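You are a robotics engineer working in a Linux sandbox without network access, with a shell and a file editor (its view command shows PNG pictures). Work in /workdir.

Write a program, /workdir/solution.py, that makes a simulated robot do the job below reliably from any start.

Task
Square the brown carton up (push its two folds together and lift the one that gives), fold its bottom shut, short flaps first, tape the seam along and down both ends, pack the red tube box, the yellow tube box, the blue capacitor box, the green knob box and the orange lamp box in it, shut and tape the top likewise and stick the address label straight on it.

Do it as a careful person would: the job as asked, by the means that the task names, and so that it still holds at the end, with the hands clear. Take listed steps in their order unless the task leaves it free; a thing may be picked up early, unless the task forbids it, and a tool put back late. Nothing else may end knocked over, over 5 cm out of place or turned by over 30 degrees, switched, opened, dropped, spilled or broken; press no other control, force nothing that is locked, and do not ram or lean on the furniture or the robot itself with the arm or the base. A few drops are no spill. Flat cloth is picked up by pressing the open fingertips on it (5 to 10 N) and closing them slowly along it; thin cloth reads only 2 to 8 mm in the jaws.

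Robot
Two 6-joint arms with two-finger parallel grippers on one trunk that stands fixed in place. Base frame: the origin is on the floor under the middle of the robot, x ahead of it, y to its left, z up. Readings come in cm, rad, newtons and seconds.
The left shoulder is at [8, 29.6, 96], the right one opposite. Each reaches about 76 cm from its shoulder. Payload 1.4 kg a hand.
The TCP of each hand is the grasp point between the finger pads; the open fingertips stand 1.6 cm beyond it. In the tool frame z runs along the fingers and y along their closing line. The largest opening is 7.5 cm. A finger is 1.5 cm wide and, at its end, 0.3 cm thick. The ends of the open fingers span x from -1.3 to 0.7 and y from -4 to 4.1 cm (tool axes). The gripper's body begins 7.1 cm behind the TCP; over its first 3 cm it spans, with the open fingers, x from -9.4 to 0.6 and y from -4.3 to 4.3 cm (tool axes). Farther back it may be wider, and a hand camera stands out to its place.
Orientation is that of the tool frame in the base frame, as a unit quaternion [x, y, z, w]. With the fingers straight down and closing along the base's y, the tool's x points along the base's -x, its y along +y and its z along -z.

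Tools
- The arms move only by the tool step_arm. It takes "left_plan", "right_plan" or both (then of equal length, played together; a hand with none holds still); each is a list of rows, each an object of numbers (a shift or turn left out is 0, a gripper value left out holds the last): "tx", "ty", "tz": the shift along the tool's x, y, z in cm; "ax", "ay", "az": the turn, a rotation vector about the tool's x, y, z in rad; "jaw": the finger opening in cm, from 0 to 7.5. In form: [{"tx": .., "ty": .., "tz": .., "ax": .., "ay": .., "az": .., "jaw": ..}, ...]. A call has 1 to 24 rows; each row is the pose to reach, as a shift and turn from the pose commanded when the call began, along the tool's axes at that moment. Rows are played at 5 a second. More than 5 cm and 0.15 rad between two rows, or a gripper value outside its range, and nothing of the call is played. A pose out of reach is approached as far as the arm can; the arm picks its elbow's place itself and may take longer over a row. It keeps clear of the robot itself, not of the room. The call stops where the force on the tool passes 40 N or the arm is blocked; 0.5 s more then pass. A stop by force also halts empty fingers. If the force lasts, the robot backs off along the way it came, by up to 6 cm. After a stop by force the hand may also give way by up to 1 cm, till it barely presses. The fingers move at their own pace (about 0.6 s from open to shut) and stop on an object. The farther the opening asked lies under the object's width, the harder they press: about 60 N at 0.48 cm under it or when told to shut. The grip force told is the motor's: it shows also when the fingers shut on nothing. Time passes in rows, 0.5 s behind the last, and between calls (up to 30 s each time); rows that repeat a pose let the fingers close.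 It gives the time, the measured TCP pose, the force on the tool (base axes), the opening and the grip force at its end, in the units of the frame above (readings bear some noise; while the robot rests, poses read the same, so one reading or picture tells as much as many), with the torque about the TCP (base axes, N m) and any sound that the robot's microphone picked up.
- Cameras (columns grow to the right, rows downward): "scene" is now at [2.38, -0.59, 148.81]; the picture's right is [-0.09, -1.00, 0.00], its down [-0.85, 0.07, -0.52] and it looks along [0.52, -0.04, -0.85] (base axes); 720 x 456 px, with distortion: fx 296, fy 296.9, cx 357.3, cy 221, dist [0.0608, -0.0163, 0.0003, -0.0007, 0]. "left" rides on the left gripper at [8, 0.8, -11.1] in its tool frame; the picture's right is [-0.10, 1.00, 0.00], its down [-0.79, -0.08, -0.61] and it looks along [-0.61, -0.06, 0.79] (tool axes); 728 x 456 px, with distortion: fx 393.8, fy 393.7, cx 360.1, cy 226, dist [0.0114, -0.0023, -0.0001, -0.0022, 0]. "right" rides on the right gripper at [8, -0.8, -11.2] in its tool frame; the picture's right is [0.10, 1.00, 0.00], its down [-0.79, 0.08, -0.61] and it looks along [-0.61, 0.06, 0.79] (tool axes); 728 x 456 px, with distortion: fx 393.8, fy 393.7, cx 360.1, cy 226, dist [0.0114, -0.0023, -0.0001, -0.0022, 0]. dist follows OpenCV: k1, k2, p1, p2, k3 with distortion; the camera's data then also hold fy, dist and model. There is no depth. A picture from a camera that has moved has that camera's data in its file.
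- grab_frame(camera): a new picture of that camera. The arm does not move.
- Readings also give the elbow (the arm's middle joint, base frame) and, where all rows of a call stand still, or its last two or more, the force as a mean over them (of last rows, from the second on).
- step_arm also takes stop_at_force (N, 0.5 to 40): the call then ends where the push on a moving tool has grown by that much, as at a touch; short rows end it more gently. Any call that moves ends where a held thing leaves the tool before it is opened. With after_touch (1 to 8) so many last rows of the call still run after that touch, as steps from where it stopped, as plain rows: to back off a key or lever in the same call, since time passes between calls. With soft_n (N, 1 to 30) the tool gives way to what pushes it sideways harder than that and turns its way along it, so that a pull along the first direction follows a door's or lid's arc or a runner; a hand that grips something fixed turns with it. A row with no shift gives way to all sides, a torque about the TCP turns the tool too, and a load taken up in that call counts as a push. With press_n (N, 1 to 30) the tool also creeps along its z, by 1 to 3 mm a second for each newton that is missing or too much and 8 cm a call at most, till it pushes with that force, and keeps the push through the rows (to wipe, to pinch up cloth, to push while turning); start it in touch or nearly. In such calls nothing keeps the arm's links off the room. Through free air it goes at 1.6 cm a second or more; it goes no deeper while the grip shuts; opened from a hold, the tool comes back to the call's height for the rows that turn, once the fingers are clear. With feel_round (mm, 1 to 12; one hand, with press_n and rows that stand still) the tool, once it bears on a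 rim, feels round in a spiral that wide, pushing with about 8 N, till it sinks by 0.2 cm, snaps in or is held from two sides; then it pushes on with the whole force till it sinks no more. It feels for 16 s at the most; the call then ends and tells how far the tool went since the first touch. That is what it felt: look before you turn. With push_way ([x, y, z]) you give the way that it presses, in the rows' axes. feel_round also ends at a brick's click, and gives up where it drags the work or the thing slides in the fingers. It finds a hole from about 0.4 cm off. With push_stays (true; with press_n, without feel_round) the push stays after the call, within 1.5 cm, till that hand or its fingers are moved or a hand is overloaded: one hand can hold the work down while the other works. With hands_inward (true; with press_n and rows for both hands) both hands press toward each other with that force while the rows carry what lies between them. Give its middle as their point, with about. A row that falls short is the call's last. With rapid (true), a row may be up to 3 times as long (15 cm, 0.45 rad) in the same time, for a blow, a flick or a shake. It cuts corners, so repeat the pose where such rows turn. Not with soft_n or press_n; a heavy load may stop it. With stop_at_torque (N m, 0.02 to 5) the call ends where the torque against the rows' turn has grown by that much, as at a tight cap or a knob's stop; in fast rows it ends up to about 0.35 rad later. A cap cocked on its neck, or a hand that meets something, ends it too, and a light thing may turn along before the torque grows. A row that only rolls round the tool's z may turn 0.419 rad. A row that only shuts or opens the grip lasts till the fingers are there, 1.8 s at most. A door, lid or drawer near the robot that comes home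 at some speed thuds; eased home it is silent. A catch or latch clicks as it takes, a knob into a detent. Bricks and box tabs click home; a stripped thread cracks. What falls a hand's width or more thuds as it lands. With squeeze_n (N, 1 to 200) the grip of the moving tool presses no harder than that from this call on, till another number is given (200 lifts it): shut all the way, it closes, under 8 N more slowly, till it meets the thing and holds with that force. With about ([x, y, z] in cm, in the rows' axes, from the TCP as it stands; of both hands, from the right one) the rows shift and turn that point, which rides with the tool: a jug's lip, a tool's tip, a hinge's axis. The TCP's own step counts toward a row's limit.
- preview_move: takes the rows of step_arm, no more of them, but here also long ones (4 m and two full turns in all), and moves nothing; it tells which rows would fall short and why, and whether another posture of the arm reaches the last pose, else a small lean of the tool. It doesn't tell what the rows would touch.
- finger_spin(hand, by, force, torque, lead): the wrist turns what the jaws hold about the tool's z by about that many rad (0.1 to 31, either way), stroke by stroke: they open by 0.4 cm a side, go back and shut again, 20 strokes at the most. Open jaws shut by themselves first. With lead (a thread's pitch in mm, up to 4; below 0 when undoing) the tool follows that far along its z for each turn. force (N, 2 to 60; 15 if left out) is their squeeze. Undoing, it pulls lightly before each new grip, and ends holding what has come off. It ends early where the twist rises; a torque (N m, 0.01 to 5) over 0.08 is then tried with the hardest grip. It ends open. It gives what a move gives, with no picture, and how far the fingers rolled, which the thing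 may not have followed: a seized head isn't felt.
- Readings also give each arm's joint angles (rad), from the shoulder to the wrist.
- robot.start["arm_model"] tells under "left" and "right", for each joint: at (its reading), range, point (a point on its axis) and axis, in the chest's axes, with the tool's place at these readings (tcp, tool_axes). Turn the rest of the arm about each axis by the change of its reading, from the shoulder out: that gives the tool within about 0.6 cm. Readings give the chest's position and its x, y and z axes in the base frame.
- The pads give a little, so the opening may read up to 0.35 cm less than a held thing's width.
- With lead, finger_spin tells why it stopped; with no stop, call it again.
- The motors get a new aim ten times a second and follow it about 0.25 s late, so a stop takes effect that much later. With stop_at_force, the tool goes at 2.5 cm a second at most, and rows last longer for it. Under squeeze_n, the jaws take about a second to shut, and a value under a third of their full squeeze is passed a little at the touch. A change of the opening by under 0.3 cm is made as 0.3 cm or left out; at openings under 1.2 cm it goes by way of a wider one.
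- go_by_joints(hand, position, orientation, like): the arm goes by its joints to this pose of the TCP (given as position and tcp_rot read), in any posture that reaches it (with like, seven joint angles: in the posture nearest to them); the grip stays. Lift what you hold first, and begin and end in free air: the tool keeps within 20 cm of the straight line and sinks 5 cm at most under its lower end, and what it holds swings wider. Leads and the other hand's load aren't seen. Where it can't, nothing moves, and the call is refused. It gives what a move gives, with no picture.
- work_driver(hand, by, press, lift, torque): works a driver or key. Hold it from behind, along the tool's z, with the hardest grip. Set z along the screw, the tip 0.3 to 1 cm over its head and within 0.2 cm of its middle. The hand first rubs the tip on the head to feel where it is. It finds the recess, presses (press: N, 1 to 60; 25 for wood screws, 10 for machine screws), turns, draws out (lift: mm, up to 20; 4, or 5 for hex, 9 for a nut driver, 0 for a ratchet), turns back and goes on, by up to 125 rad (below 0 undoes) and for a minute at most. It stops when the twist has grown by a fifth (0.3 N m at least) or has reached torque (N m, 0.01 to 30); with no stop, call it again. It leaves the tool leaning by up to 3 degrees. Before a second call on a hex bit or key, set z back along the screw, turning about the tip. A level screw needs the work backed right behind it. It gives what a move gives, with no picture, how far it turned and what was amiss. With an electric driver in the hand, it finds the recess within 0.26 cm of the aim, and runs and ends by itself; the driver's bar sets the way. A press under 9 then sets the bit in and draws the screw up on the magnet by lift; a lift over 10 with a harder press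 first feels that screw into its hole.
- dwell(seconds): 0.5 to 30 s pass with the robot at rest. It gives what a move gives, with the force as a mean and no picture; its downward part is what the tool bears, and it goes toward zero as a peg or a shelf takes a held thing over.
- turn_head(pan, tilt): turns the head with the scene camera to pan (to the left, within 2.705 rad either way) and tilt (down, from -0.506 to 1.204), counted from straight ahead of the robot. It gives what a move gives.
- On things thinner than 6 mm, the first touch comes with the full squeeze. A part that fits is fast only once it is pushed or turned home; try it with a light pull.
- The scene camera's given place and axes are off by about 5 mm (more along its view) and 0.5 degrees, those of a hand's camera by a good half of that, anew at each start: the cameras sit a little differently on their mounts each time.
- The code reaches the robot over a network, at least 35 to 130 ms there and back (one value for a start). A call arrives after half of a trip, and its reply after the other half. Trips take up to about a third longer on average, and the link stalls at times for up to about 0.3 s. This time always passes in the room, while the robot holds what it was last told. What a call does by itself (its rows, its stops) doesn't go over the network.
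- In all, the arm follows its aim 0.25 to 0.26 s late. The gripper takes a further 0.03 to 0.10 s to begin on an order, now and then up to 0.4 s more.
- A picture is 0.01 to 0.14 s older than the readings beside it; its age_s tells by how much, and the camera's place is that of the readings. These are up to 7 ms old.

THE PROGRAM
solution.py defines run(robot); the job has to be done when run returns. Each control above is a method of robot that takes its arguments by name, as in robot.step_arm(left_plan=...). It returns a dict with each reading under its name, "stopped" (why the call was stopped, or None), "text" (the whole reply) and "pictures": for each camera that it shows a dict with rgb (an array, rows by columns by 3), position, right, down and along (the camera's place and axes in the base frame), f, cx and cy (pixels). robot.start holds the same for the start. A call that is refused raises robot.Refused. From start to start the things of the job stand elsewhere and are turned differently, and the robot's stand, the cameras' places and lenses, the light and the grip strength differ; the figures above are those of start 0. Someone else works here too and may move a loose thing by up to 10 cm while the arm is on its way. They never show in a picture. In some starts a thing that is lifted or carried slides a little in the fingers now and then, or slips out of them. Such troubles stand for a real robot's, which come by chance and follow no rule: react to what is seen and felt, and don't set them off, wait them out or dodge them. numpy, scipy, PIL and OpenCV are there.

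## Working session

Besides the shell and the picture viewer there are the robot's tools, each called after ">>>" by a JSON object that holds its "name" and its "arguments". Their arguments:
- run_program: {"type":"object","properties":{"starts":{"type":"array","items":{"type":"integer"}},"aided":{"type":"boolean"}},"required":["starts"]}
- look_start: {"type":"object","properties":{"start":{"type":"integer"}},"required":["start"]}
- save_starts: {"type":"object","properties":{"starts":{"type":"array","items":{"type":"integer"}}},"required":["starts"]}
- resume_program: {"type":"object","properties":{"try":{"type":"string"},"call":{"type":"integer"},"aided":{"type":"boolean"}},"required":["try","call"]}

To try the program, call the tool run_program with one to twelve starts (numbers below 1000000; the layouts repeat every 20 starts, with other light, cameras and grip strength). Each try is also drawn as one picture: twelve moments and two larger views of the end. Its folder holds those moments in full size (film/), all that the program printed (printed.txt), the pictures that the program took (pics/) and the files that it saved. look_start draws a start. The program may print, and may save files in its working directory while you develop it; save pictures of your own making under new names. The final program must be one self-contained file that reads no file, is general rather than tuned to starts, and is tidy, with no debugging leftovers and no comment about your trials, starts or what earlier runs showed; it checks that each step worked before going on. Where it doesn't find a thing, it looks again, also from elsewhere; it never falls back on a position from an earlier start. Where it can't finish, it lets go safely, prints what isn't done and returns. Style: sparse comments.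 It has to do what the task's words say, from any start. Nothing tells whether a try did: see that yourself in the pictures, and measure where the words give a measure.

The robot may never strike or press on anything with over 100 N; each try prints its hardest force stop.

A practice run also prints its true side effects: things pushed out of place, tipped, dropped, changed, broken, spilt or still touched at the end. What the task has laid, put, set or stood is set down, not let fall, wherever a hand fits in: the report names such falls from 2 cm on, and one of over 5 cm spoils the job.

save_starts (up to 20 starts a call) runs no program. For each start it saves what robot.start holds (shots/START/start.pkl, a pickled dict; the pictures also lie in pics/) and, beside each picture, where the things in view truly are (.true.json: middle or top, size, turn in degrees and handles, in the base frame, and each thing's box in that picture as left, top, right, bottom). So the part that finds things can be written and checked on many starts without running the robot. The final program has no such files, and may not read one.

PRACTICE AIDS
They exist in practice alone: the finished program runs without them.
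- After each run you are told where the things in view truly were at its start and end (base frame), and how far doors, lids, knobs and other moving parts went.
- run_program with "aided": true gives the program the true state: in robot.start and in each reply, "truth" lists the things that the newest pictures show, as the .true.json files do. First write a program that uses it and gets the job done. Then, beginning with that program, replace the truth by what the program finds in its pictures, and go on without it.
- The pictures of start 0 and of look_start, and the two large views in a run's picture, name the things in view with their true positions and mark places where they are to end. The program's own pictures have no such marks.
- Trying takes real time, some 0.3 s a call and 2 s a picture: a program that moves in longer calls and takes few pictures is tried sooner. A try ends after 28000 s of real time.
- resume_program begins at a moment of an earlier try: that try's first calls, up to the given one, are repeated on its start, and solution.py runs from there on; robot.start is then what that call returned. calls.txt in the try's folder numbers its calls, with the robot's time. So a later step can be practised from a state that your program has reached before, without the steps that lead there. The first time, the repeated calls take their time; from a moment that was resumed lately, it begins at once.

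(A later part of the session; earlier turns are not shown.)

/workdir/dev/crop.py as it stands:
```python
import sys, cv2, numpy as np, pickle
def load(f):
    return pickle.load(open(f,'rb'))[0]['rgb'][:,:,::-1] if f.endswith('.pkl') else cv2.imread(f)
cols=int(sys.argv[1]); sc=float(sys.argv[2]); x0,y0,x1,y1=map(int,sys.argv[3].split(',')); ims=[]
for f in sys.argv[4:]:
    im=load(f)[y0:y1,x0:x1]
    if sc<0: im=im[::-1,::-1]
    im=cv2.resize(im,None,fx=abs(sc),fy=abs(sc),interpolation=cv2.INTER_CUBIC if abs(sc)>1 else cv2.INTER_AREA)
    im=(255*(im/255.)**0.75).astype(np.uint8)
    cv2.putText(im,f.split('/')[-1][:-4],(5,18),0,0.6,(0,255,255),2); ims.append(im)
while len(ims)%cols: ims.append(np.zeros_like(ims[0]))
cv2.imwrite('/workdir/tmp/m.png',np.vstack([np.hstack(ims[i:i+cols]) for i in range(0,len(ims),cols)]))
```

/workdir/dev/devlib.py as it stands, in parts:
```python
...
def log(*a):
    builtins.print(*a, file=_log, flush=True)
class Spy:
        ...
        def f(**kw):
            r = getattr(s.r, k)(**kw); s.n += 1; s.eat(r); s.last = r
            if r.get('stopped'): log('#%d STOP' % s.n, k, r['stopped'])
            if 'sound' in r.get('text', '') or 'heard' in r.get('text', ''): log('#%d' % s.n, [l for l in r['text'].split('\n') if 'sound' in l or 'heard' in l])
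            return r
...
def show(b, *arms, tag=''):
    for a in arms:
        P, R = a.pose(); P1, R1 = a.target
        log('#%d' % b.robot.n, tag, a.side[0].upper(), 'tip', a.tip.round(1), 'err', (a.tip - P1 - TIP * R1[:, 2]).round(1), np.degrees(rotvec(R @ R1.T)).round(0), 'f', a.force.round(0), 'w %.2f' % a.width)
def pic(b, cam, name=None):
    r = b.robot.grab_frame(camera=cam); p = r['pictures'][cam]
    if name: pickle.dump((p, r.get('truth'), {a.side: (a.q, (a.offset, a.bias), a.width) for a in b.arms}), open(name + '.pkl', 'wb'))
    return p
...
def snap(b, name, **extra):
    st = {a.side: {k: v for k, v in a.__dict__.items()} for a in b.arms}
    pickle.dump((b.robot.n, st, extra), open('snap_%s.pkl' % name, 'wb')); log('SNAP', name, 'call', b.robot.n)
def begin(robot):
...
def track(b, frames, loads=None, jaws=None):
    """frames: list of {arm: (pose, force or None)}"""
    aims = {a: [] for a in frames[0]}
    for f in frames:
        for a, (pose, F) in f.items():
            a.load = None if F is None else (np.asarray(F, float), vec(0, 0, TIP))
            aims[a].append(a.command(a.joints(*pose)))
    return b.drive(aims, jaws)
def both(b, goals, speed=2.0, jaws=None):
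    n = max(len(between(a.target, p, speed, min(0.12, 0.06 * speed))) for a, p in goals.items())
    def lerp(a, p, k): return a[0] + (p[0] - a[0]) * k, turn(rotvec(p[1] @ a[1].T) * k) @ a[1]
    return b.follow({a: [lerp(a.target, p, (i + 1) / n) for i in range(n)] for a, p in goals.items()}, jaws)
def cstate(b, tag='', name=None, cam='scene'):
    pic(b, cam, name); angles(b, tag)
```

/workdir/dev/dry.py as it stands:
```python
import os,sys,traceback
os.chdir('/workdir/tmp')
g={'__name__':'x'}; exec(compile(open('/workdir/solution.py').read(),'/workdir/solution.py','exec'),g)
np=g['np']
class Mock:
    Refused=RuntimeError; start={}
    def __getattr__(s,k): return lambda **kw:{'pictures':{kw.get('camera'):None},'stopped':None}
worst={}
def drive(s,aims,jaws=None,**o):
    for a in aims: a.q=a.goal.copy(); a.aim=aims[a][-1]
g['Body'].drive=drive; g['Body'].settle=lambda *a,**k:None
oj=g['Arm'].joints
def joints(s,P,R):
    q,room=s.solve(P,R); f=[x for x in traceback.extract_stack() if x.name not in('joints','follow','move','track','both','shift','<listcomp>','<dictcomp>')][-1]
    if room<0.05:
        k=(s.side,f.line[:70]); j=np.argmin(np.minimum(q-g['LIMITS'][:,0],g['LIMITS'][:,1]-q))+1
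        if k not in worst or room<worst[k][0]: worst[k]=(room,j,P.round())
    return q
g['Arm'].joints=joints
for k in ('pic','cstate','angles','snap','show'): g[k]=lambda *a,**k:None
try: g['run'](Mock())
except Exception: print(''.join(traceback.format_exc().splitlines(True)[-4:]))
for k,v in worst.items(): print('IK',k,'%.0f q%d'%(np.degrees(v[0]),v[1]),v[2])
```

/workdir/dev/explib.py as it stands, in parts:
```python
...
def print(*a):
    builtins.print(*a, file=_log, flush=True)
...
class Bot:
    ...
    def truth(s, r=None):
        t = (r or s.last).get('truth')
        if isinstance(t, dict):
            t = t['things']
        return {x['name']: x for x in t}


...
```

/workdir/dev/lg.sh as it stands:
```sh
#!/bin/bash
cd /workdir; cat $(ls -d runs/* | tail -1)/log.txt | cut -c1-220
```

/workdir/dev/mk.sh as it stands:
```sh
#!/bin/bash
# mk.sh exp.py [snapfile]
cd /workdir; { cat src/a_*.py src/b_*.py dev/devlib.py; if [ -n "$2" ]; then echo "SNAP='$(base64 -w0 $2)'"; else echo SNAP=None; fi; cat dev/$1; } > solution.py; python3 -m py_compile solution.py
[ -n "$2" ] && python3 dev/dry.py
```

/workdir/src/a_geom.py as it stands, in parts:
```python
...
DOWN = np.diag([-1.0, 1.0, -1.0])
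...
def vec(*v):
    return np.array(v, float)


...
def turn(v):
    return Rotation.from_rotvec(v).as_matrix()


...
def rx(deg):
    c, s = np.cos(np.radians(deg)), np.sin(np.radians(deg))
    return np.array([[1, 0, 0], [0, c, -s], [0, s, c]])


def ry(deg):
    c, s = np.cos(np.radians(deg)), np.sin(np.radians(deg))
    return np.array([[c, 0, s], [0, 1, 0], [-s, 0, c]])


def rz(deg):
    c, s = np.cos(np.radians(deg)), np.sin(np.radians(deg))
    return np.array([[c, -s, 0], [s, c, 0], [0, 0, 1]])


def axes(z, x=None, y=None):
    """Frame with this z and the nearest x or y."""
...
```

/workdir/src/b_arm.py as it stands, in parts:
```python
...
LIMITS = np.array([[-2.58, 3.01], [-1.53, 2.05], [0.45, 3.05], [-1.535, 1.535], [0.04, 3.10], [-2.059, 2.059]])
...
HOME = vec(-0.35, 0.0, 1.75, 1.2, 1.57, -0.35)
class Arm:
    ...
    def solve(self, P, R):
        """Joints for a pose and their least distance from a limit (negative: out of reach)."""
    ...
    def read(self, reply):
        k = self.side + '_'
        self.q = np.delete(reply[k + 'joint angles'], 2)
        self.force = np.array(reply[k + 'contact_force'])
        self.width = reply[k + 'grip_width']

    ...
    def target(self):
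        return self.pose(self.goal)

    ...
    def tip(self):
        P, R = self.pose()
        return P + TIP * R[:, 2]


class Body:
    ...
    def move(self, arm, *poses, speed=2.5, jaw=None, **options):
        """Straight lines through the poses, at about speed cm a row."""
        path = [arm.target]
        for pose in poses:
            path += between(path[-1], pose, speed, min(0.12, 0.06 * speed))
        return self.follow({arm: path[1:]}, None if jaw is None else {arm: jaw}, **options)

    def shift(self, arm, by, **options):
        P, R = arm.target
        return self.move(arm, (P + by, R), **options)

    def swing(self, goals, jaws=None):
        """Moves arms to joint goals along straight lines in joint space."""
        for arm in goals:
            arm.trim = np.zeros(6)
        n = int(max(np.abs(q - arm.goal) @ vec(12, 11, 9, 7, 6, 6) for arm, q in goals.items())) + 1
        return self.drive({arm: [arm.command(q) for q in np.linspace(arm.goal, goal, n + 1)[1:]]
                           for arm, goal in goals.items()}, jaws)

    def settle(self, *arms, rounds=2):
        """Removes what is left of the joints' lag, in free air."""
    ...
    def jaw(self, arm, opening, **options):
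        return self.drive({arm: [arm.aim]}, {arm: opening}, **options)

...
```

```bash
cd /workdir
cat > dev/e26.py <<'E'
def run(robot):
    b = begin(robot); L, R = b.arms
    O, W = vec(41.3, -0.3, 92.3), rz(8)
    def hand(a, th, r=6.0, up=0, F=0):
        beta = np.interp(th, [90, 135, 170], [35, 28, 14]); s, c = np.sin(np.radians(th)), np.cos(np.radians(th))
        n = vec(0, -a.sign * c, s)
        return tip(O + W @ (vec(0, -a.sign * 12.1, 0) + r * vec(0, a.sign * s, c) + (0.4 + up) * n), W @ ry(-5) @ rx(a.sign * beta) @ rz(a.sign * 90) @ DOWN), -F * W @ n
    def arc(t0, t1, F): track(b, [{a: hand(a, t, F=F) for a in b.arms} for t in np.linspace(t0, t1, int(abs(t1 - t0) / 9) + 1)])
    both(b, {a: hand(a, 60)[0] for a in b.arms})
    arc(60, 130, 3); cstate(b, '130'); arc(130, 55, 0); cstate(b, 'rel')
    arc(60, 130, 3); b.robot.dwell(seconds=30); cstate(b, '130 held'); arc(130, 55, 0); cstate(b, 'rel')
    for i in range(4): arc(60, 130, 3); arc(130, 70, 0)
    arc(70, 55, 0); cstate(b, 'cycled')
    for t in (137, 144, 150):
        arc(60, t, 3); cstate(b, str(t)); arc(t, 60, 0); cstate(b, 'rel')
    arc(60, 160, 5); cstate(b, '160'); arc(160, 60, 0); cstate(b, 'rel')
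    both(b, {a: hand(a, 70, 6.5, 9)[0] for a in b.arms}, 1.5)
    snap(b, 'flat', truth=b.robot.truth)
E
dev/mk.sh e26.py runs/031_start10/snap_short.pkl
```

```text
(no output)
```

>>> {"name": "resume_program", "arguments": {"try": "031_start10", "call": 88, "aided": true}}

```text
start 10: the program ran to its end; ended at 249 s after 37 calls; force stops 0; side effects: none; picture: runs/035_start10/film.png
truly, at the start (base frame, cm): brown carton middle [49.0, -0.7, 74.2], turned -90.0 degrees; red tube box middle [36.5, 17.1, 76.0], turned -71.0 degrees; brown carton inside top [44.5, -0.7, 82.8], turned -90.0 degrees; yellow tube box middle [49.8, 18.7, 76.0], turned -156.0 degrees; blue capacitor box middle [56.7, 34.2, 75.5], turned 75.0 degrees; green knob box middle [59.4, 24.4, 75.6], turned -100.0 degrees; orange lamp box middle [38.5, -36.7, 75.5], turned -170.0 degrees; address label middle [68.5, 20.8, 81.5], turned -90.0 degrees; brown carton back bottom flap middle [39.6, -17.7, 75.2], turned to 0.0 degrees (shut 90.0, open 0.0); brown carton front bottom flap middle [39.6, -0.7, 74.2], turned to 0.0 degrees (shut 90.0, open 0.0); brown carton left bottom flap middle [40.0, 2.8, 74.9], turned to 0.0 degrees (shut 90.0, open 0.0); brown carton back wall middle [49.0, -17.7, 75.2], turned to 178.0 degrees (shut 90.0, open 0.0); brown carton left wall middle [49.0, 2.8, 74.9], turned to 2.0 degrees (shut 90.0, open 0.0); brown carton back top flap middle [58.4, -17.7, 75.2], turned to 0.0 degrees (shut 90.0, open 0.0); brown carton left top flap middle [58.0, 2.8, 74.9], turned to 0.0 degrees (shut 90.0, open 0.0); brown carton front top flap middle [58.4, -0.7, 74.2], turned to 0.0 degrees (shut 90.0, open 0.0)
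truly, at the end (base frame, cm): brown carton middle [32.6, -1.3, 87.6], turned -82.0 degrees; red tube box middle [36.6, 27.8, 76.0], turned -92.0 degrees; brown carton inside top [41.2, -0.1, 92.1], turned -82.0 degrees; yellow tube box middle [56.9, 22.3, 76.0], turned -165.0 degrees; blue capacitor box middle [56.7, 34.2, 75.5], turned 75.0 degrees; green knob box middle [62.1, 24.1, 75.6], turned -75.0 degrees; orange lamp box middle [38.5, -36.7, 75.5], turned -170.0 degrees; address label middle [68.5, 20.8, 81.5], turned -90.0 degrees; brown carton left bottom flap middle [40.0, 7.4, 92.1], turned to 93.3 degrees (shut 90.0, open 0.0); brown carton right bottom flap middle [42.5, -8.2, 92.1], turned to 92.9 degrees (shut 90.0, open 0.0); brown carton back bottom flap middle [50.0, 0.5, 97.0], turned to -1.4 degrees (shut 90.0, open 0.0); brown carton front bottom flap middle [32.5, -1.3, 97.0], turned to -1.4 degrees (shut 90.0, open 0.0); brown carton left wall middle [39.6, 11.7, 87.6], turned to 87.7 degrees (shut 90.0, open 0.0); brown carton right wall middle [42.9, -12.5, 87.6], turned to 87.7 degrees (shut 90.0, open 0.0); brown carton back wall middle [49.9, 0.5, 87.6], turned to 92.3 degrees (shut 90.0, open 0.0); brown carton left top flap middle [39.6, 11.7, 78.7], turned to 0.0 degrees (shut 90.0, open 0.0)
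truly, parts that move: brown carton back bottom flap turns from 90 (shut) to 0 (open) degrees: 0 at the start, -1.5 to 0 on the way, -1.4 at the end; brown carton front bottom flap turns from 90 (shut) to 0 (open) degrees: 0 at the start, -1.5 to 0 on the way, -1.4 at the end; brown carton left bottom flap turns from 90 (shut) to 0 (open) degrees: 0 at the start, 0 to 161.4 on the way, 93.3 at the end; brown carton back wall turns from 90 (shut) to 0 (open) degrees: 178 at the start, 92.2 to 178 on the way, 92.3 at the end; brown carton left wall turns from 90 (shut) to 0 (open) degrees: 2 at the start, 2 to 87.8 on the way, 87.7 at the end; brown carton back top flap turns from 90 (shut) to 0 (open) degrees: 0 at the start, 0 to 1.1 on the way, 1.1 at the end; brown carton left top flap turns from 90 (shut) to 0 (open) degrees: 0 at the start, 0 to 0 on the way, 0 at the end; brown carton front top flap turns from 90 (shut) to 0 (open) degrees: 0 at the start, 0 to 0.8 on the way, 0.7 at the end
```

```bash
cd /workdir; dev/lg.sh | sed -e 's/CARTON.*lbf/lbf/' -e 's/ l[tw][^ ]*//g' -e 's/ rw.*//'; dev/lg.sh | tail -2
```

```text
   130 lbf=132.6 rbf=134.0
   rel lbf=73.1 rbf=73.4
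   130 held lbf=137.4 rbf=139.4
   rel lbf=83.4 rbf=84.7
   cycled lbf=83.4 rbf=84.7
   137 lbf=143.5 rbf=141.7
   rel lbf=84.8 rbf=85.2
   144 lbf=149.6 rbf=147.7
   rel lbf=86.9 rbf=86.9
   150 lbf=155.4 rbf=154.2
   rel lbf=89.6 rbf=89.2
   160 lbf=161.4 rbf=160.8
   rel lbf=93.3 rbf=92.9
SNAP flat call 125
   rel CARTON ([32.6, -1.3, 87.6], -82.0, 90) bbf=-1.4 bw=92.3 fbf=-1.4 lbf=93.3 ltf=0.0 lw=87.7 rbf=92.9 rw=87.7
SNAP flat call 125
```

```bash
cd /workdir
cat > dev/e27.py <<'E'
def run(robot):
    b = begin(robot); L, R = b.arms
    S = {'O': vec(41.3, -0.2, 92.3), 'W': rz(8)}
    def at(p, Q, F=None): return tip(S['O'] + S['W'] @ p, S['W'] @ Q), None if F is None else S['W'] @ F
    def short(a, th, r=6.0, up=0, F=0):
        beta = np.interp(th, [90, 135, 170], [35, 28, 14]); s, c = np.sin(np.radians(th)), np.cos(np.radians(th))
        n = vec(0, -a.sign * c, s)
        return at(vec(0, -a.sign * 12.1, 0) + r * vec(0, a.sign * s, c) + (0.4 + up) * n, ry(-8) @ rx(a.sign * beta) @ rz(a.sign * 90) @ DOWN, -F * n)
    def long(a, th, r=6.2, up=0, F=0, y=0):
        k = a.sign; s, c = np.sin(np.radians(th)), np.cos(np.radians(th)); n = vec(-k * c, 0, s)
        Q = axes(vec(np.interp(th, [0, 90], [0.5, 0.35]), 0.65, -0.6), x=vec(0, 0, -1)) if k > 0 else axes(vec(-0.05, -0.8, -0.6), x=vec(-1, 0, 0))
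        return at(vec(-k * 8.7, y, 0.35) + r * vec(k * s, 0, c) + (0.45 + up) * n, Q, -F * n)
    def arc(f, t0, t1, F): track(b, [{a: f(a, t, F=F * np.clip(t / 90, 0.3, 1) * (t > 0)) for a in b.arms} for t in np.linspace(t0, t1, int(abs(t1 - t0) / 7) + 1)])
    def relook(tag):
        cstate(b, tag); t = b.robot.seen.get('brown carton inside')
        if t: S['O'], S['W'] = vec(*t['top'][:2], 92.3), rz(t['yaw'] + 90)
    for goal in (121, 127, 133):
        both(b, {a: short(a, 60)[0] for a in b.arms})
        arc(short, 60, goal, 3); b.robot.dwell(seconds=25); cstate(b, 'held'); arc(short, goal, 60, 0)
        both(b, {a: short(a, 60, 3, 11)[0] for a in b.arms}); relook('rel')
        b.swing({a: a.joints(*long(a, 0, 11.5, 1, y=-3 * a.sign)[0]) for a in b.arms})
        both(b, {a: long(a, 0, 10, 2.5)[0] for a in b.arms}); both(b, {a: long(a, 0, 6.2, 2)[0] for a in b.arms}, 1.5)
        arc(long, -15, 40, 5); show(b, L, R); cstate(b, 'long 40')
        if b.robot.truth.get('brown carton front bottom flap', {}).get('now', 99) > 30: break
        arc(long, 40, -15, 0); both(b, {a: long(a, 0, 11.5, 2, y=-3 * a.sign)[0] for a in b.arms}); relook('out')
        b.swing({a: a.joints(*short(a, 60, 3, 11)[0]) for a in b.arms})
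    arc(long, 40, 92, 6); show(b, L, R); cstate(b, 'long 90'); b.robot.dwell(seconds=10)
    arc(long, 92, 35, 0); both(b, {a: (a.target[0] + vec(0, -12 * a.sign, 5), a.target[1]) for a in b.arms}); cstate(b, 'rel')
    snap(b, 'long', truth=b.robot.truth)
E
sed -i 's/^class Mock:/class Mock:\n    pass\nSpy0=g["Spy"]\nSpy0.seen={}\nclass Mock:/' dev/dry.py; dev/mk.sh e27.py runs/031_start10/snap_short.pkl
```

```text
IK ('left', 'b.swing({a: a.joints(*long(a, 0, 11.5, 1, y=-3 * a.sign)[0]) for a in ') -17 q3 [ 51.   5. 105.]
IK ('left', 'both(b, {a: long(a, 0, 10, 2.5)[0] for a in b.arms}); both(b, {a: long') -22 q3 [ 53.   3. 104.]
IK ('left', 'def arc(f, t0, t1, F): track(b, [{a: f(a, t, F=F * np.clip(t / 90, 0.3') -0 q3 [52.  3. 99.]
```

```bash
cd /workdir; sed -i -e 's/axes(vec(-0.05, -0.8, -0.6), x=vec(-1, 0, 0))/ry(-12) @ rx(-np.interp(th, [0, 90], [55, 42])) @ rz(-90) @ DOWN/' -e 's/return at(vec(-k \* 8.7, y, 0.35)/y += -1.5 * (k < 0) * np.interp(th, [0, 40], [1, 0]) + (k < 0) * np.interp(th, [50, 90], [0, 3]) - (k > 0) * np.interp(th, [50, 90], [0, 3])\n        return at(vec(-k * 8.7, y, 0.35)/' dev/e27.py; dev/mk.sh e27.py runs/031_start10/snap_short.pkl
```

```text
(no output)
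```

>>> {"name": "resume_program", "arguments": {"try": "031_start10", "call": 88, "aided": true}}

```text
start 10: the program crashed; ended at 277 s after 34 calls; force stops 0; side effects: none; picture: runs/036_start10/film.png
truly, at the start (base frame, cm): brown carton middle [49.0, -0.7, 74.2], turned -90.0 degrees; red tube box middle [36.5, 17.1, 76.0], turned -71.0 degrees; brown carton inside top [44.5, -0.7, 82.8], turned -90.0 degrees; yellow tube box middle [49.8, 18.7, 76.0], turned -156.0 degrees; blue capacitor box middle [56.7, 34.2, 75.5], turned 75.0 degrees; green knob box middle [59.4, 24.4, 75.6], turned -100.0 degrees; orange lamp box middle [38.5, -36.7, 75.5], turned -170.0 degrees; address label middle [68.5, 20.8, 81.5], turned -90.0 degrees; brown carton back bottom flap middle [39.6, -17.7, 75.2], turned to 0.0 degrees (shut 90.0, open 0.0); brown carton front bottom flap middle [39.6, -0.7, 74.2], turned to 0.0 degrees (shut 90.0, open 0.0); brown carton left bottom flap middle [40.0, 2.8, 74.9], turned to 0.0 degrees (shut 90.0, open 0.0); brown carton back wall middle [49.0, -17.7, 75.2], turned to 178.0 degrees (shut 90.0, open 0.0); brown carton left wall middle [49.0, 2.8, 74.9], turned to 2.0 degrees (shut 90.0, open 0.0); brown carton back top flap middle [58.4, -17.7, 75.2], turned to 0.0 degrees (shut 90.0, open 0.0); brown carton left top flap middle [58.0, 2.8, 74.9], turned to 0.0 degrees (shut 90.0, open 0.0); brown carton front top flap middle [58.4, -0.7, 74.2], turned to 0.0 degrees (shut 90.0, open 0.0)
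truly, at the end (base frame, cm): brown carton middle [33.5, -3.3, 87.6], turned -74.0 degrees; red tube box middle [36.6, 27.8, 76.0], turned -92.0 degrees; brown carton inside top [41.8, -1.0, 92.1], turned -74.0 degrees; yellow tube box middle [56.9, 22.3, 76.0], turned -165.0 degrees; blue capacitor box middle [56.7, 34.2, 75.5], turned 75.0 degrees; green knob box middle [62.1, 24.1, 75.6], turned -75.0 degrees; orange lamp box middle [38.5, -36.7, 75.5], turned -170.0 degrees; address label middle [68.5, 20.8, 81.5], turned -90.0 degrees; brown carton back bottom flap middle [50.1, 0.9, 97.0], turned to 3.7 degrees (shut 90.0, open 0.0); brown carton front bottom flap middle [33.6, -3.3, 97.0], turned to 1.5 degrees (shut 90.0, open 0.0); brown carton left bottom flap middle [39.7, 6.4, 93.0], turned to 81.5 degrees (shut 90.0, open 0.0); brown carton back wall middle [50.3, 0.9, 87.6], turned to 91.5 degrees (shut 90.0, open 0.0); brown carton right bottom flap middle [44.2, -8.8, 93.1], turned to 80.1 degrees (shut 90.0, open 0.0); brown carton left wall middle [38.6, 10.5, 87.6], turned to 88.5 degrees (shut 90.0, open 0.0); brown carton right wall middle [45.2, -12.9, 87.6], turned to 88.5 degrees (shut 90.0, open 0.0); brown carton back top flap middle [50.3, 0.9, 78.3], turned to 0.8 degrees (shut 90.0, open 0.0)
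truly, parts that move: brown carton back bottom flap turns from 90 (shut) to 0 (open) degrees: 0 at the start, -1.5 to 16.3 on the way, 3.7 at the end; brown carton front bottom flap turns from 90 (shut) to 0 (open) degrees: 0 at the start, -1.5 to 14.7 on the way, 1.5 at the end; brown carton left bottom flap turns from 90 (shut) to 0 (open) degrees: 0 at the start, 0 to 134.7 on the way, 81.5 at the end; brown carton back wall turns from 90 (shut) to 0 (open) degrees: 178 at the start, 90 to 178 on the way, 91.5 at the end; brown carton left wall turns from 90 (shut) to 0 (open) degrees: 2 at the start, 2 to 90 on the way, 88.5 at the end; brown carton back top flap turns from 90 (shut) to 0 (open) degrees: 0 at the start, 0 to 1 on the way, 0.8 at the end; brown carton left top flap turns from 90 (shut) to 0 (open) degrees: 0 at the start, 0 to 0 on the way, 0 at the end; brown carton front top flap turns from 90 (shut) to 0 (open) degrees: 0 at the start, -1.5 to 0.7 on the way, -0.6 at the end
Traceback (most recent call last):
  File "solution.py", line 368, in run
    b.swing({a: a.joints(*short(a, 60, 3, 11)[0]) for a in b.arms})
                ~~~~~~~~^^^^^^^^^^^^^^^^^^^^^^^^^
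  File "solution.py", line 131, in joints
    raise Failed(f'the {self.side} hand cannot reach {np.round(P)}')
<run_path>.Failed: the right hand cannot reach [ 46. -17. 105.]
```

```bash
cd /workdir; dev/lg.sh | sed -e 's/ [blrf]tf=[^ ]*//g' -e 's/ [br]w=[^ ]*//g'; d=$(ls -d runs/* | tail -1); python3 dev/crop.py 4 0.8 170,60,560,330 $(ls $d/pics/*scene.png | tail -8)
```

```text
   held CARTON ([32.7, -1.2, 87.6], -82.0, 90) bbf=-1.5 fbf=-1.5 lbf=127.6 lw=87.7 rbf=127.7
   rel CARTON ([32.7, -1.2, 87.6], -82.0, 90) bbf=-1.5 fbf=-1.5 lbf=74.9 lw=87.7 rbf=75.0
#100  L tip [ 49.9   1.5 100. ] err [3.5 0.9 2.3] [-1. -8.  3.] f [14. -0.  4.] w 0.00
#100  R tip [33.6 -0.4 96.8] err [-2.7  0.4 -0.9] [0. 5. 3.] f [-14.  -6.   1.] w 0.00
   long 40 CARTON ([33.1, -1.0, 87.6], -79.0, 90) bbf=9.3 fbf=9.1 lbf=74.9 lw=89.9 rbf=75.3
   out CARTON ([33.0, -2.3, 87.6], -79.0, 90) bbf=1.5 fbf=1.4 lbf=74.8 lw=88.2 rbf=74.8
   held CARTON ([33.0, -2.4, 87.6], -79.0, 90) bbf=1.5 fbf=1.4 lbf=134.7 lw=88.2 rbf=132.8
   rel CARTON ([33.0, -2.3, 87.6], -79.0, 90) bbf=1.5 fbf=1.4 lbf=81.7 lw=88.2 rbf=80.2
#118  L tip [49.6  1.4 99.2] err [3.  1.1 1.5] [-0. -6.  3.] f [14.  0.  4.] w 0.00
#118  R tip [34.4 -1.5 97.2] err [-2.2  0.2 -0.5] [0. 4. 2.] f [-12.  -6.   2.] w 0.00
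   long 40 CARTON ([33.5, -2.3, 87.6], -75.0, 90) bbf=16.3 fbf=14.7 lbf=81.6 lw=90.0 rbf=80.8
   out CARTON ([33.5, -3.3, 87.6], -74.0, 90) bbf=3.7 fbf=1.5 lbf=81.5 lw=88.5 rbf=80.1
```

View /workdir/tmp/m.png

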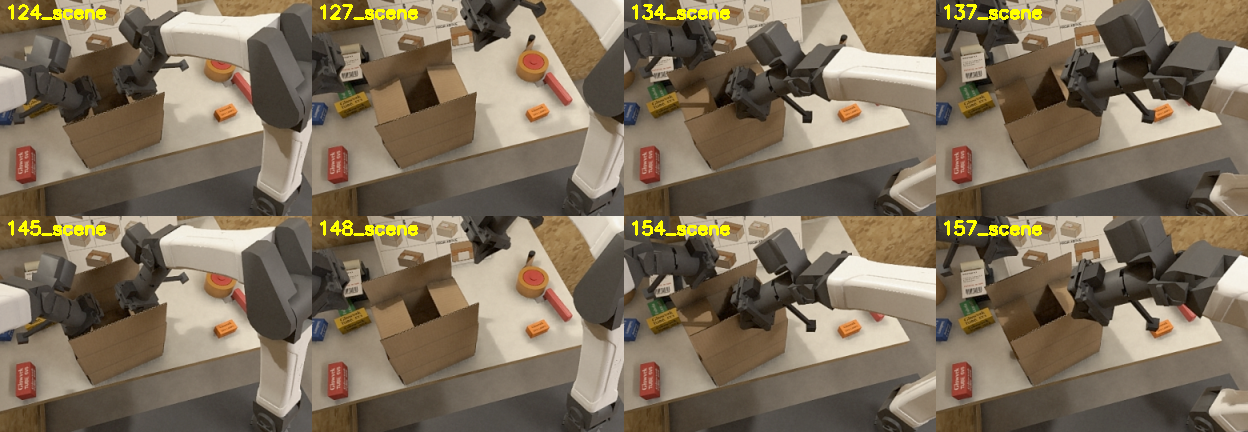

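```bash
cd /workdir
cat > dev/e28.py <<'E'
RO = vec(14.15, -5.05, 0)
gp, gr = vec(-4.2, -1.7, -0.5), ry(-20) @ rz(180) @ DOWN
def gpose(c, tilt, yaw):
    t = rz(yaw) @ X
    Rg = turn(np.radians(tilt) * np.cross(Z, t)) @ np.column_stack([-Z, -t, np.cross(Z, t)])
    return c + Rg @ (gp - RO), Rg @ gr
def run(robot):
    b = begin(robot); L, R = b.arms
    S = {'O': vec(41.2, -0.1, 92.3), 'W': rz(8)}
    def at(p, Q, F=None): return tip(S['O'] + S['W'] @ p, S['W'] @ Q), None if F is None else S['W'] @ F
    def long(a, th, r=6.2, up=0, F=0, y=0):
        k = a.sign; s, c = np.sin(np.radians(th)), np.cos(np.radians(th)); n = vec(-k * c, 0, s)
        Q = axes(vec(np.interp(th, [0, 90], [0.5, 0.35]), 0.65, -0.6), x=vec(0, 0, -1)) if k > 0 else ry(-12) @ rx(-np.interp(th, [0, 90], [55, 42])) @ rz(-90) @ DOWN
        y += -1.5 * (k < 0) * np.interp(th, [0, 40], [1, 0]) - k * np.interp(th, [50, 90], [0, 3])
        return at(vec(-k * 8.7, y, 0.35) + r * vec(k * s, 0, c) + (0.45 + up) * n, Q, -F * n)
    def arc(f, t0, t1, F): track(b, [{a: f(a, t, F=F * np.clip(t / 90, 0.3, 1) * (t > 0)) for a in b.arms} for t in np.linspace(t0, t1, int(abs(t1 - t0) / 7) + 1)])
    def relook(tag):
        cstate(b, tag); t = b.robot.seen.get('brown carton inside'); log(t)
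        if t: S['O'], S['W'] = vec(*t['top'][:2], 92.3), rz(t['yaw'] + 90)
    b.swing({a: a.joints(*long(a, 0, 11.5, 1, y=-3 * a.sign)[0]) for a in b.arms})
    both(b, {a: long(a, 0, 10, 2.5)[0] for a in b.arms}); both(b, {a: long(a, 0, 6.2, 2)[0] for a in b.arms}, 1.5)
    arc(long, -15, 45, 5); show(b, L, R); cstate(b, 'long 45')
    arc(long, 45, 92, 6); show(b, L, R); cstate(b, 'long 90'); b.robot.dwell(seconds=10)
    arc(long, 92, 35, 0); both(b, {a: (a.target[0] + vec(0, -12 * a.sign, 5), a.target[1]) for a in b.arms}); relook('rel')
    b.swing({R: HOME})
    QL = rx(-35) @ rz(-90) @ DOWN
    b.move(L, at(vec(0, 4, 9), QL)[0], jaw=7.5)
    track(b, [{L: at(vec(0, 4, z), QL, vec(0, 0, -np.interp(z, [0.6, 5], [10, 0])))} for z in np.linspace(8, 0.6, 14)]); show(b, L); relook('held')
    O0, y0 = S['O'].copy(), np.degrees(np.arctan2(S['W'][1, 0], S['W'][0, 0])); fr = []
    for s in np.linspace(0, 1, 24):
        S['O'], S['W'] = O0 + (vec(44, -5, 92.3) - O0) * s, rz(y0 + (33 - y0) * s); fr.append({L: at(vec(0, 4, 0.6), QL, vec(0, 0, -10))})
    track(b, fr); show(b, L); relook('dragged')
    snap(b, 'held', truth=b.robot.truth)
    G0, GR = vec(53.4, -43.3, 76.9), rz(10)
    g1, r1 = vec(-6.3, -1.7, 0), ry(-20) @ DOWN
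    P, Q = G0 + GR @ g1, GR @ r1
    b.swing({R: R.joints(P - 8 * Q[:, 2], Q)}, {R: 5.5})
    b.move(R, (P, Q), speed=1); b.jaw(R, 0)
    R.weight = (vec(0, 0, 4), r1.T @ (vec(3, 0, 0) - g1)); R.load = None
    G1, GR1 = vec(47, -43, 76.9), rz(65)
    b.move(R, (P + 6 * Z, Q), (G1 + GR1 @ g1 + 6 * Z, GR1 @ r1), (G1 + GR1 @ g1, GR1 @ r1), speed=1.5); R.weight = None
    b.shift(R, vec(0, 0, -0.2)); b.jaw(R, 5.5); b.shift(R, vec(0, 0, 9))
    P, Q = G1 + GR1 @ gp, GR1 @ gr
    b.swing({R: R.joints(P + 8 * Z, Q)}); pic(b, 'right'); g = b.robot.seen.get('red tape gun', dict(centre=G1, yaw=65)); log(g)
    P, Q = g['centre'] + rz(g['yaw']) @ gp, rz(g['yaw']) @ gr
    b.move(R, (P + 4 * Z, Q), speed=1); b.settle(R); b.move(R, (P, Q), speed=1); b.jaw(R, 0); show(b, R)
    R.weight = (vec(0, 0, 4), gr.T @ (vec(3, 0, 0) - gp))
    b.shift(R, vec(0, 0, 7), speed=1.5); b.shift(R, vec(-8, 0, 16))
    b.swing({R: R.joints(*gpose(S['O'] + S['W'] @ vec(0, -21, -3), 0, 123))}); b.settle(R, rounds=3); show(b, R)
    pic(b, 'right', 'g3'); log(b.robot.seen.get('red tape gun')); relook('ready'); pic(b, 'left')
    snap(b, 'gun', truth=b.robot.truth)
E
dev/mk.sh e28.py runs/035_start10/snap_flat.pkl
```

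```text
(no output)
```

>>> {"name": "resume_program", "arguments": {"try": "035_start10", "call": 125, "aided": true}}

```text
start 10: the program ran to its end; ended at 335 s after 42 calls; force stops 0; side effects: order carton back bottom is still touched; order gun is still touched; order gun does not stay where it was left; picture: runs/037_start10/film.png
truly, at the start (base frame, cm): brown carton middle [49.0, -0.7, 74.2], turned -90.0 degrees; red tube box middle [36.5, 17.1, 76.0], turned -71.0 degrees; brown carton inside top [44.5, -0.7, 82.8], turned -90.0 degrees; yellow tube box middle [49.8, 18.7, 76.0], turned -156.0 degrees; blue capacitor box middle [56.7, 34.2, 75.5], turned 75.0 degrees; green knob box middle [59.4, 24.4, 75.6], turned -100.0 degrees; orange lamp box middle [38.5, -36.7, 75.5], turned -170.0 degrees; address label middle [68.5, 20.8, 81.5], turned -90.0 degrees; brown carton back bottom flap middle [39.6, -17.7, 75.2], turned to 0.0 degrees (shut 90.0, open 0.0); brown carton front bottom flap middle [39.6, -0.7, 74.2], turned to 0.0 degrees (shut 90.0, open 0.0); brown carton left bottom flap middle [40.0, 2.8, 74.9], turned to 0.0 degrees (shut 90.0, open 0.0); brown carton back wall middle [49.0, -17.7, 75.2], turned to 178.0 degrees (shut 90.0, open 0.0); brown carton left wall middle [49.0, 2.8, 74.9], turned to 2.0 degrees (shut 90.0, open 0.0); brown carton back top flap middle [58.4, -17.7, 75.2], turned to 0.0 degrees (shut 90.0, open 0.0); brown carton left top flap middle [58.0, 2.8, 74.9], turned to 0.0 degrees (shut 90.0, open 0.0); brown carton front top flap middle [58.4, -0.7, 74.2], turned to 0.0 degrees (shut 90.0, open 0.0)
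truly, at the end (base frame, cm): brown carton middle [37.3, -5.4, 87.6], turned -67.0 degrees; red tube box middle [36.6, 27.8, 76.0], turned -92.0 degrees; brown carton inside top [45.3, -2.0, 92.1], turned -67.0 degrees; yellow tube box middle [56.9, 22.3, 76.0], turned -165.0 degrees; blue capacitor box middle [56.7, 34.2, 75.5], turned 75.0 degrees; green knob box middle [62.1, 24.1, 75.6], turned -75.0 degrees; orange lamp box middle [38.5, -36.7, 75.5], turned -170.0 degrees; brown carton left bottom flap middle [42.1, 4.9, 92.0], turned to 93.7 degrees (shut 90.0, open 0.0); red tape gun middle [56.7, -24.9, 103.5], turned 45.0 degrees; brown carton back bottom flap middle [49.6, -0.8, 92.7], turned to 90.3 degrees (shut 90.0, open 0.0); brown carton front bottom flap middle [37.7, -5.3, 97.0], turned to 5.5 degrees (shut 90.0, open 0.0); brown carton left wall middle [40.6, 8.9, 87.6], turned to 87.7 degrees (shut 90.0, open 0.0); brown carton back wall middle [53.5, 0.9, 87.6], turned to 92.3 degrees (shut 90.0, open 0.0); brown carton right bottom flap middle [48.7, -9.4, 92.1], turned to 92.7 degrees (shut 90.0, open 0.0); brown carton left top flap middle [40.6, 8.9, 78.6], turned to 0.0 degrees (shut 90.0, open 0.0); brown carton right wall middle [50.3, -13.4, 87.6], turned to 87.7 degrees (shut 90.0, open 0.0)
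truly, parts that move: brown carton back bottom flap turns from 90 (shut) to 0 (open) degrees: 0 at the start, -1.5 to 90.4 on the way, 90.3 at the end; brown carton front bottom flap turns from 90 (shut) to 0 (open) degrees: 0 at the start, -1.5 to 14.5 on the way, 5.5 at the end; brown carton left bottom flap turns from 90 (shut) to 0 (open) degrees: 0 at the start, 0 to 161.4 on the way, 93.7 at the end; brown carton back wall turns from 90 (shut) to 0 (open) degrees: 178 at the start, 88.1 to 178 on the way, 92.3 at the end; brown carton left wall turns from 90 (shut) to 0 (open) degrees: 2 at the start, 2 to 91.9 on the way, 87.7 at the end; brown carton back top flap turns from 90 (shut) to 0 (open) degrees: 0 at the start, 0 to 1.1 on the way, 1 at the end; brown carton left top flap turns from 90 (shut) to 0 (open) degrees: 0 at the start, 0 to 0 on the way, 0 at the end; brown carton front top flap turns from 90 (shut) to 0 (open) degrees: 0 at the start, -2.7 to 0.6 on the way, -1.7 at the end
```

```bash
cd /workdir; cat > dev/lg.sh <<'E'
#!/bin/bash
cd /workdir; cat $(ls -d runs/* | tail -1)/log.txt | sed -e 's/ [br]w=[^ ]*//g' -e "s/'box': \[[^]]*\]//" -e "s/'size': \[[^]]*\], //" -e "s/'name': //" -e "s/'foot_top_z': \[[^]]*\], //" | cut -c1-200
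E
dev/lg.sh; d=$(ls -d runs/* | tail -1); python3 dev/crop.py 3 0.9 170,30,620,330 $(ls $d/pics/*scene.png | tail -6)
```

```text
#130  L tip [47.8  1.3 98. ] err [2.  0.8 0.6] [ 0. -4.  2.] f [12. -0.  4.] w 0.00
#130  R tip [34.7 -0.4 96.9] err [-1.9  0.3 -0.5] [0. 4. 3.] f [-11.  -4.   2.] w 0.00
   long 45 CARTON ([33.8, -1.0, 87.6], -75.0, 90) bbf=32.8 fbf=14.4 ftf=-2.7 lbf=93.2 lw=87.7 rbf=92.8
#132  L tip [45.   3.9 92.8] err [ 1.7  0.6 -0. ] [ 1. -3.  1.] f [ 2. -1.  8.] w 0.00
#132  R tip [36.6 -3.9 90.6] err [-2.6 -0.5 -2.3] [-2.  6.  2.] f [-2.  0.  6.] w 0.00
   long 90 CARTON ([36.5, -1.3, 87.6], -70.0, 90) bbf=90.4 fbf=14.1 ftf=-2.0 lbf=93.2 lw=91.8 rbf=92.8
   rel CARTON ([38.1, -1.2, 87.6], -63.0, 90) bbf=53.2 fbf=5.5 lbf=93.1 ltf=0.0 lw=87.7 rbf=92.7
{'brown carton inside', 'top': [45.8, 2.7, 92.1], 'yaw': -63.0}
#140  L tip [44.3  7.  92.6] err [ 0.3  0.7 -0.3] [ 3. -1.  1.] f [ 1.  0. 15.] w 7.47
   held CARTON ([38.6, -0.9, 87.6], -63.0, 90) bbf=90.3 fbf=5.5 ftf=-1.7 lbf=93.1 ltf=0.0 lw=87.7 rbf=92.7
{'brown carton inside', 'top': [46.4, 3.0, 92.1], 'yaw': -63.0}
#142  L tip [43.9  1.5 92.3] err [ 2.1  3.2 -0.6] [ 6. -3.  4.] f [-3. 10.  9.] w 7.51
   dragged CARTON ([37.5, -5.1, 87.6], -67.0, 90) bbf=90.3 fbf=5.5 lbf=93.8 ltf=0.0 lw=87.7 rbf=92.7
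{'brown carton inside', 'top': [45.4, -1.7, 92.1], 'yaw': -67.0}
SNAP held call 143
{'red tape gun', 'centre': [47.2, -42.7, 76.9], 'yaw': 66.0, 'tilt': 0, 'handles': [[45.0, -51.9, 76.9]]}
#157  R tip [ 47.5 -46.7  74.8] err [ 0.2  0.  -0.1] [ 0.  0. -1.] f [ 0. -2.  3.] w 2.18
#164  R tip [ 57.  -22.6 107.1] err [-0.1  0.2  0. ] [1. 0. 0.] f [ 2. -1. -0.] w 2.18
{'red tape gun', 'centre': [56.6, -24.9, 103.5], 'yaw': 43.0, 'tilt': 95, 'handles': [[55.1, -24.0, 112.8]]}
   ready CARTON ([37.3, -5.4, 87.6], -67.0, 90) bbf=90.3 fbf=5.5 lbf=93.7 ltf=0.0 lw=87.7 rbf=92.7
{'brown carton inside', 'top': [45.3, -2.0, 92.1], 'yaw': -67.0}
SNAP gun call 167
```

View /workdir/tmp/m.png

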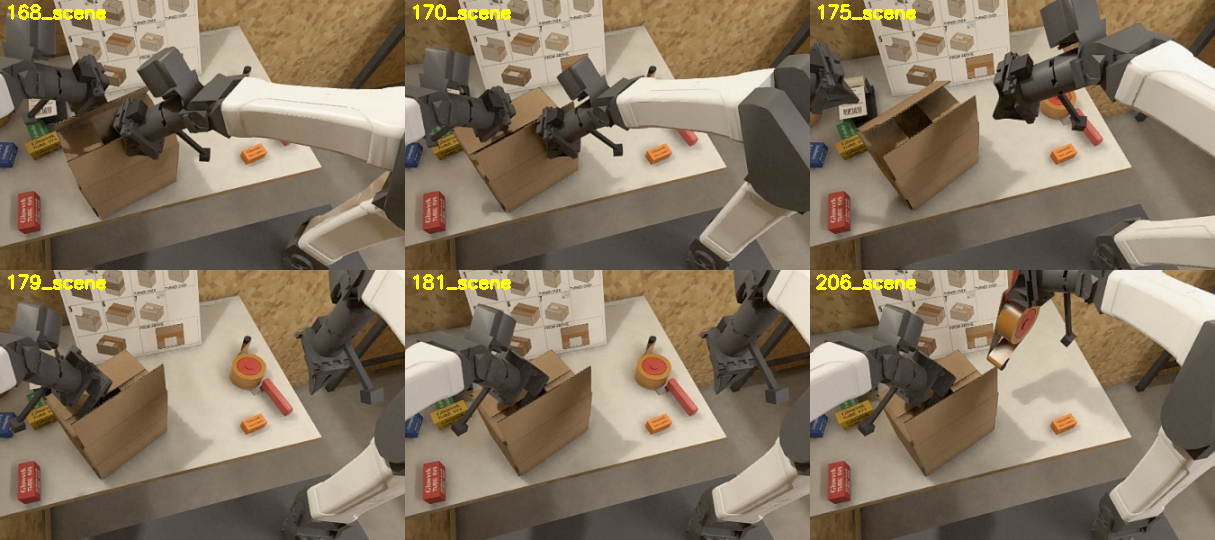

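```bash
cd /workdir
cat > tmp/t6.py <<'E'
exec(open('dev/env.py').read())
for a in (L,R): a.offset=np.zeros(6); a.bias=np.zeros(3)
def mg(a,pose):
    q,room=a.solve(*pose); return '%4.0f(%d)'%(np.degrees(room),np.argmin(np.minimum(q-LIMITS[:,0],LIMITS[:,1]-q))+1)
for z in (92.3,83.9):
  for cx in (39,45):
    for cy in (0,-6):
      print(z,cx,cy,*['|'+''.join(mg(R,tip(vec(cx,cy,z)+rz(ps)@vec(3.5,6,dz),rz(ps)@ry(-5)@rx(42)@rz(-90)@DOWN)) for dz in (8,-2.5)) for ps in (0,8,16,24)])
E
python3 tmp/t6.py
```

```text
92.3 39 0 |  -8(6)  -8(6) |   1(6)   1(6) |  10(6)  10(6) |  18(4)  20(6)
92.3 39 -6 |   0(6)   0(6) |  10(6)  10(6) |  20(6)  20(6) |  15(4)  30(6)
92.3 45 0 |  -4(6)  -4(6) |   5(6)   5(6) |  12(4)  15(6) | -16(3)  24(4)
92.3 45 -6 |   4(6)   4(6) |  13(6)  13(6) |  12(4)  23(6) |  -4(4)  23(4)
83.9 39 0 |  -8(6)  -8(6) |   1(6)   1(6) |  10(6)  10(6) |  20(6)  20(6)
83.9 39 -6 |   0(6)   0(6) |  10(6)  10(6) |  20(6)  20(6) |  30(6)  30(6)
83.9 45 0 |  -4(6)  -4(6) |   5(6)   5(6) |  15(6)  15(6) |  19(4)  25(6)
83.9 45 -6 |   4(6)   4(6) |  13(6)  13(6) |  23(6)  23(6) |  18(4)  33(6)
```

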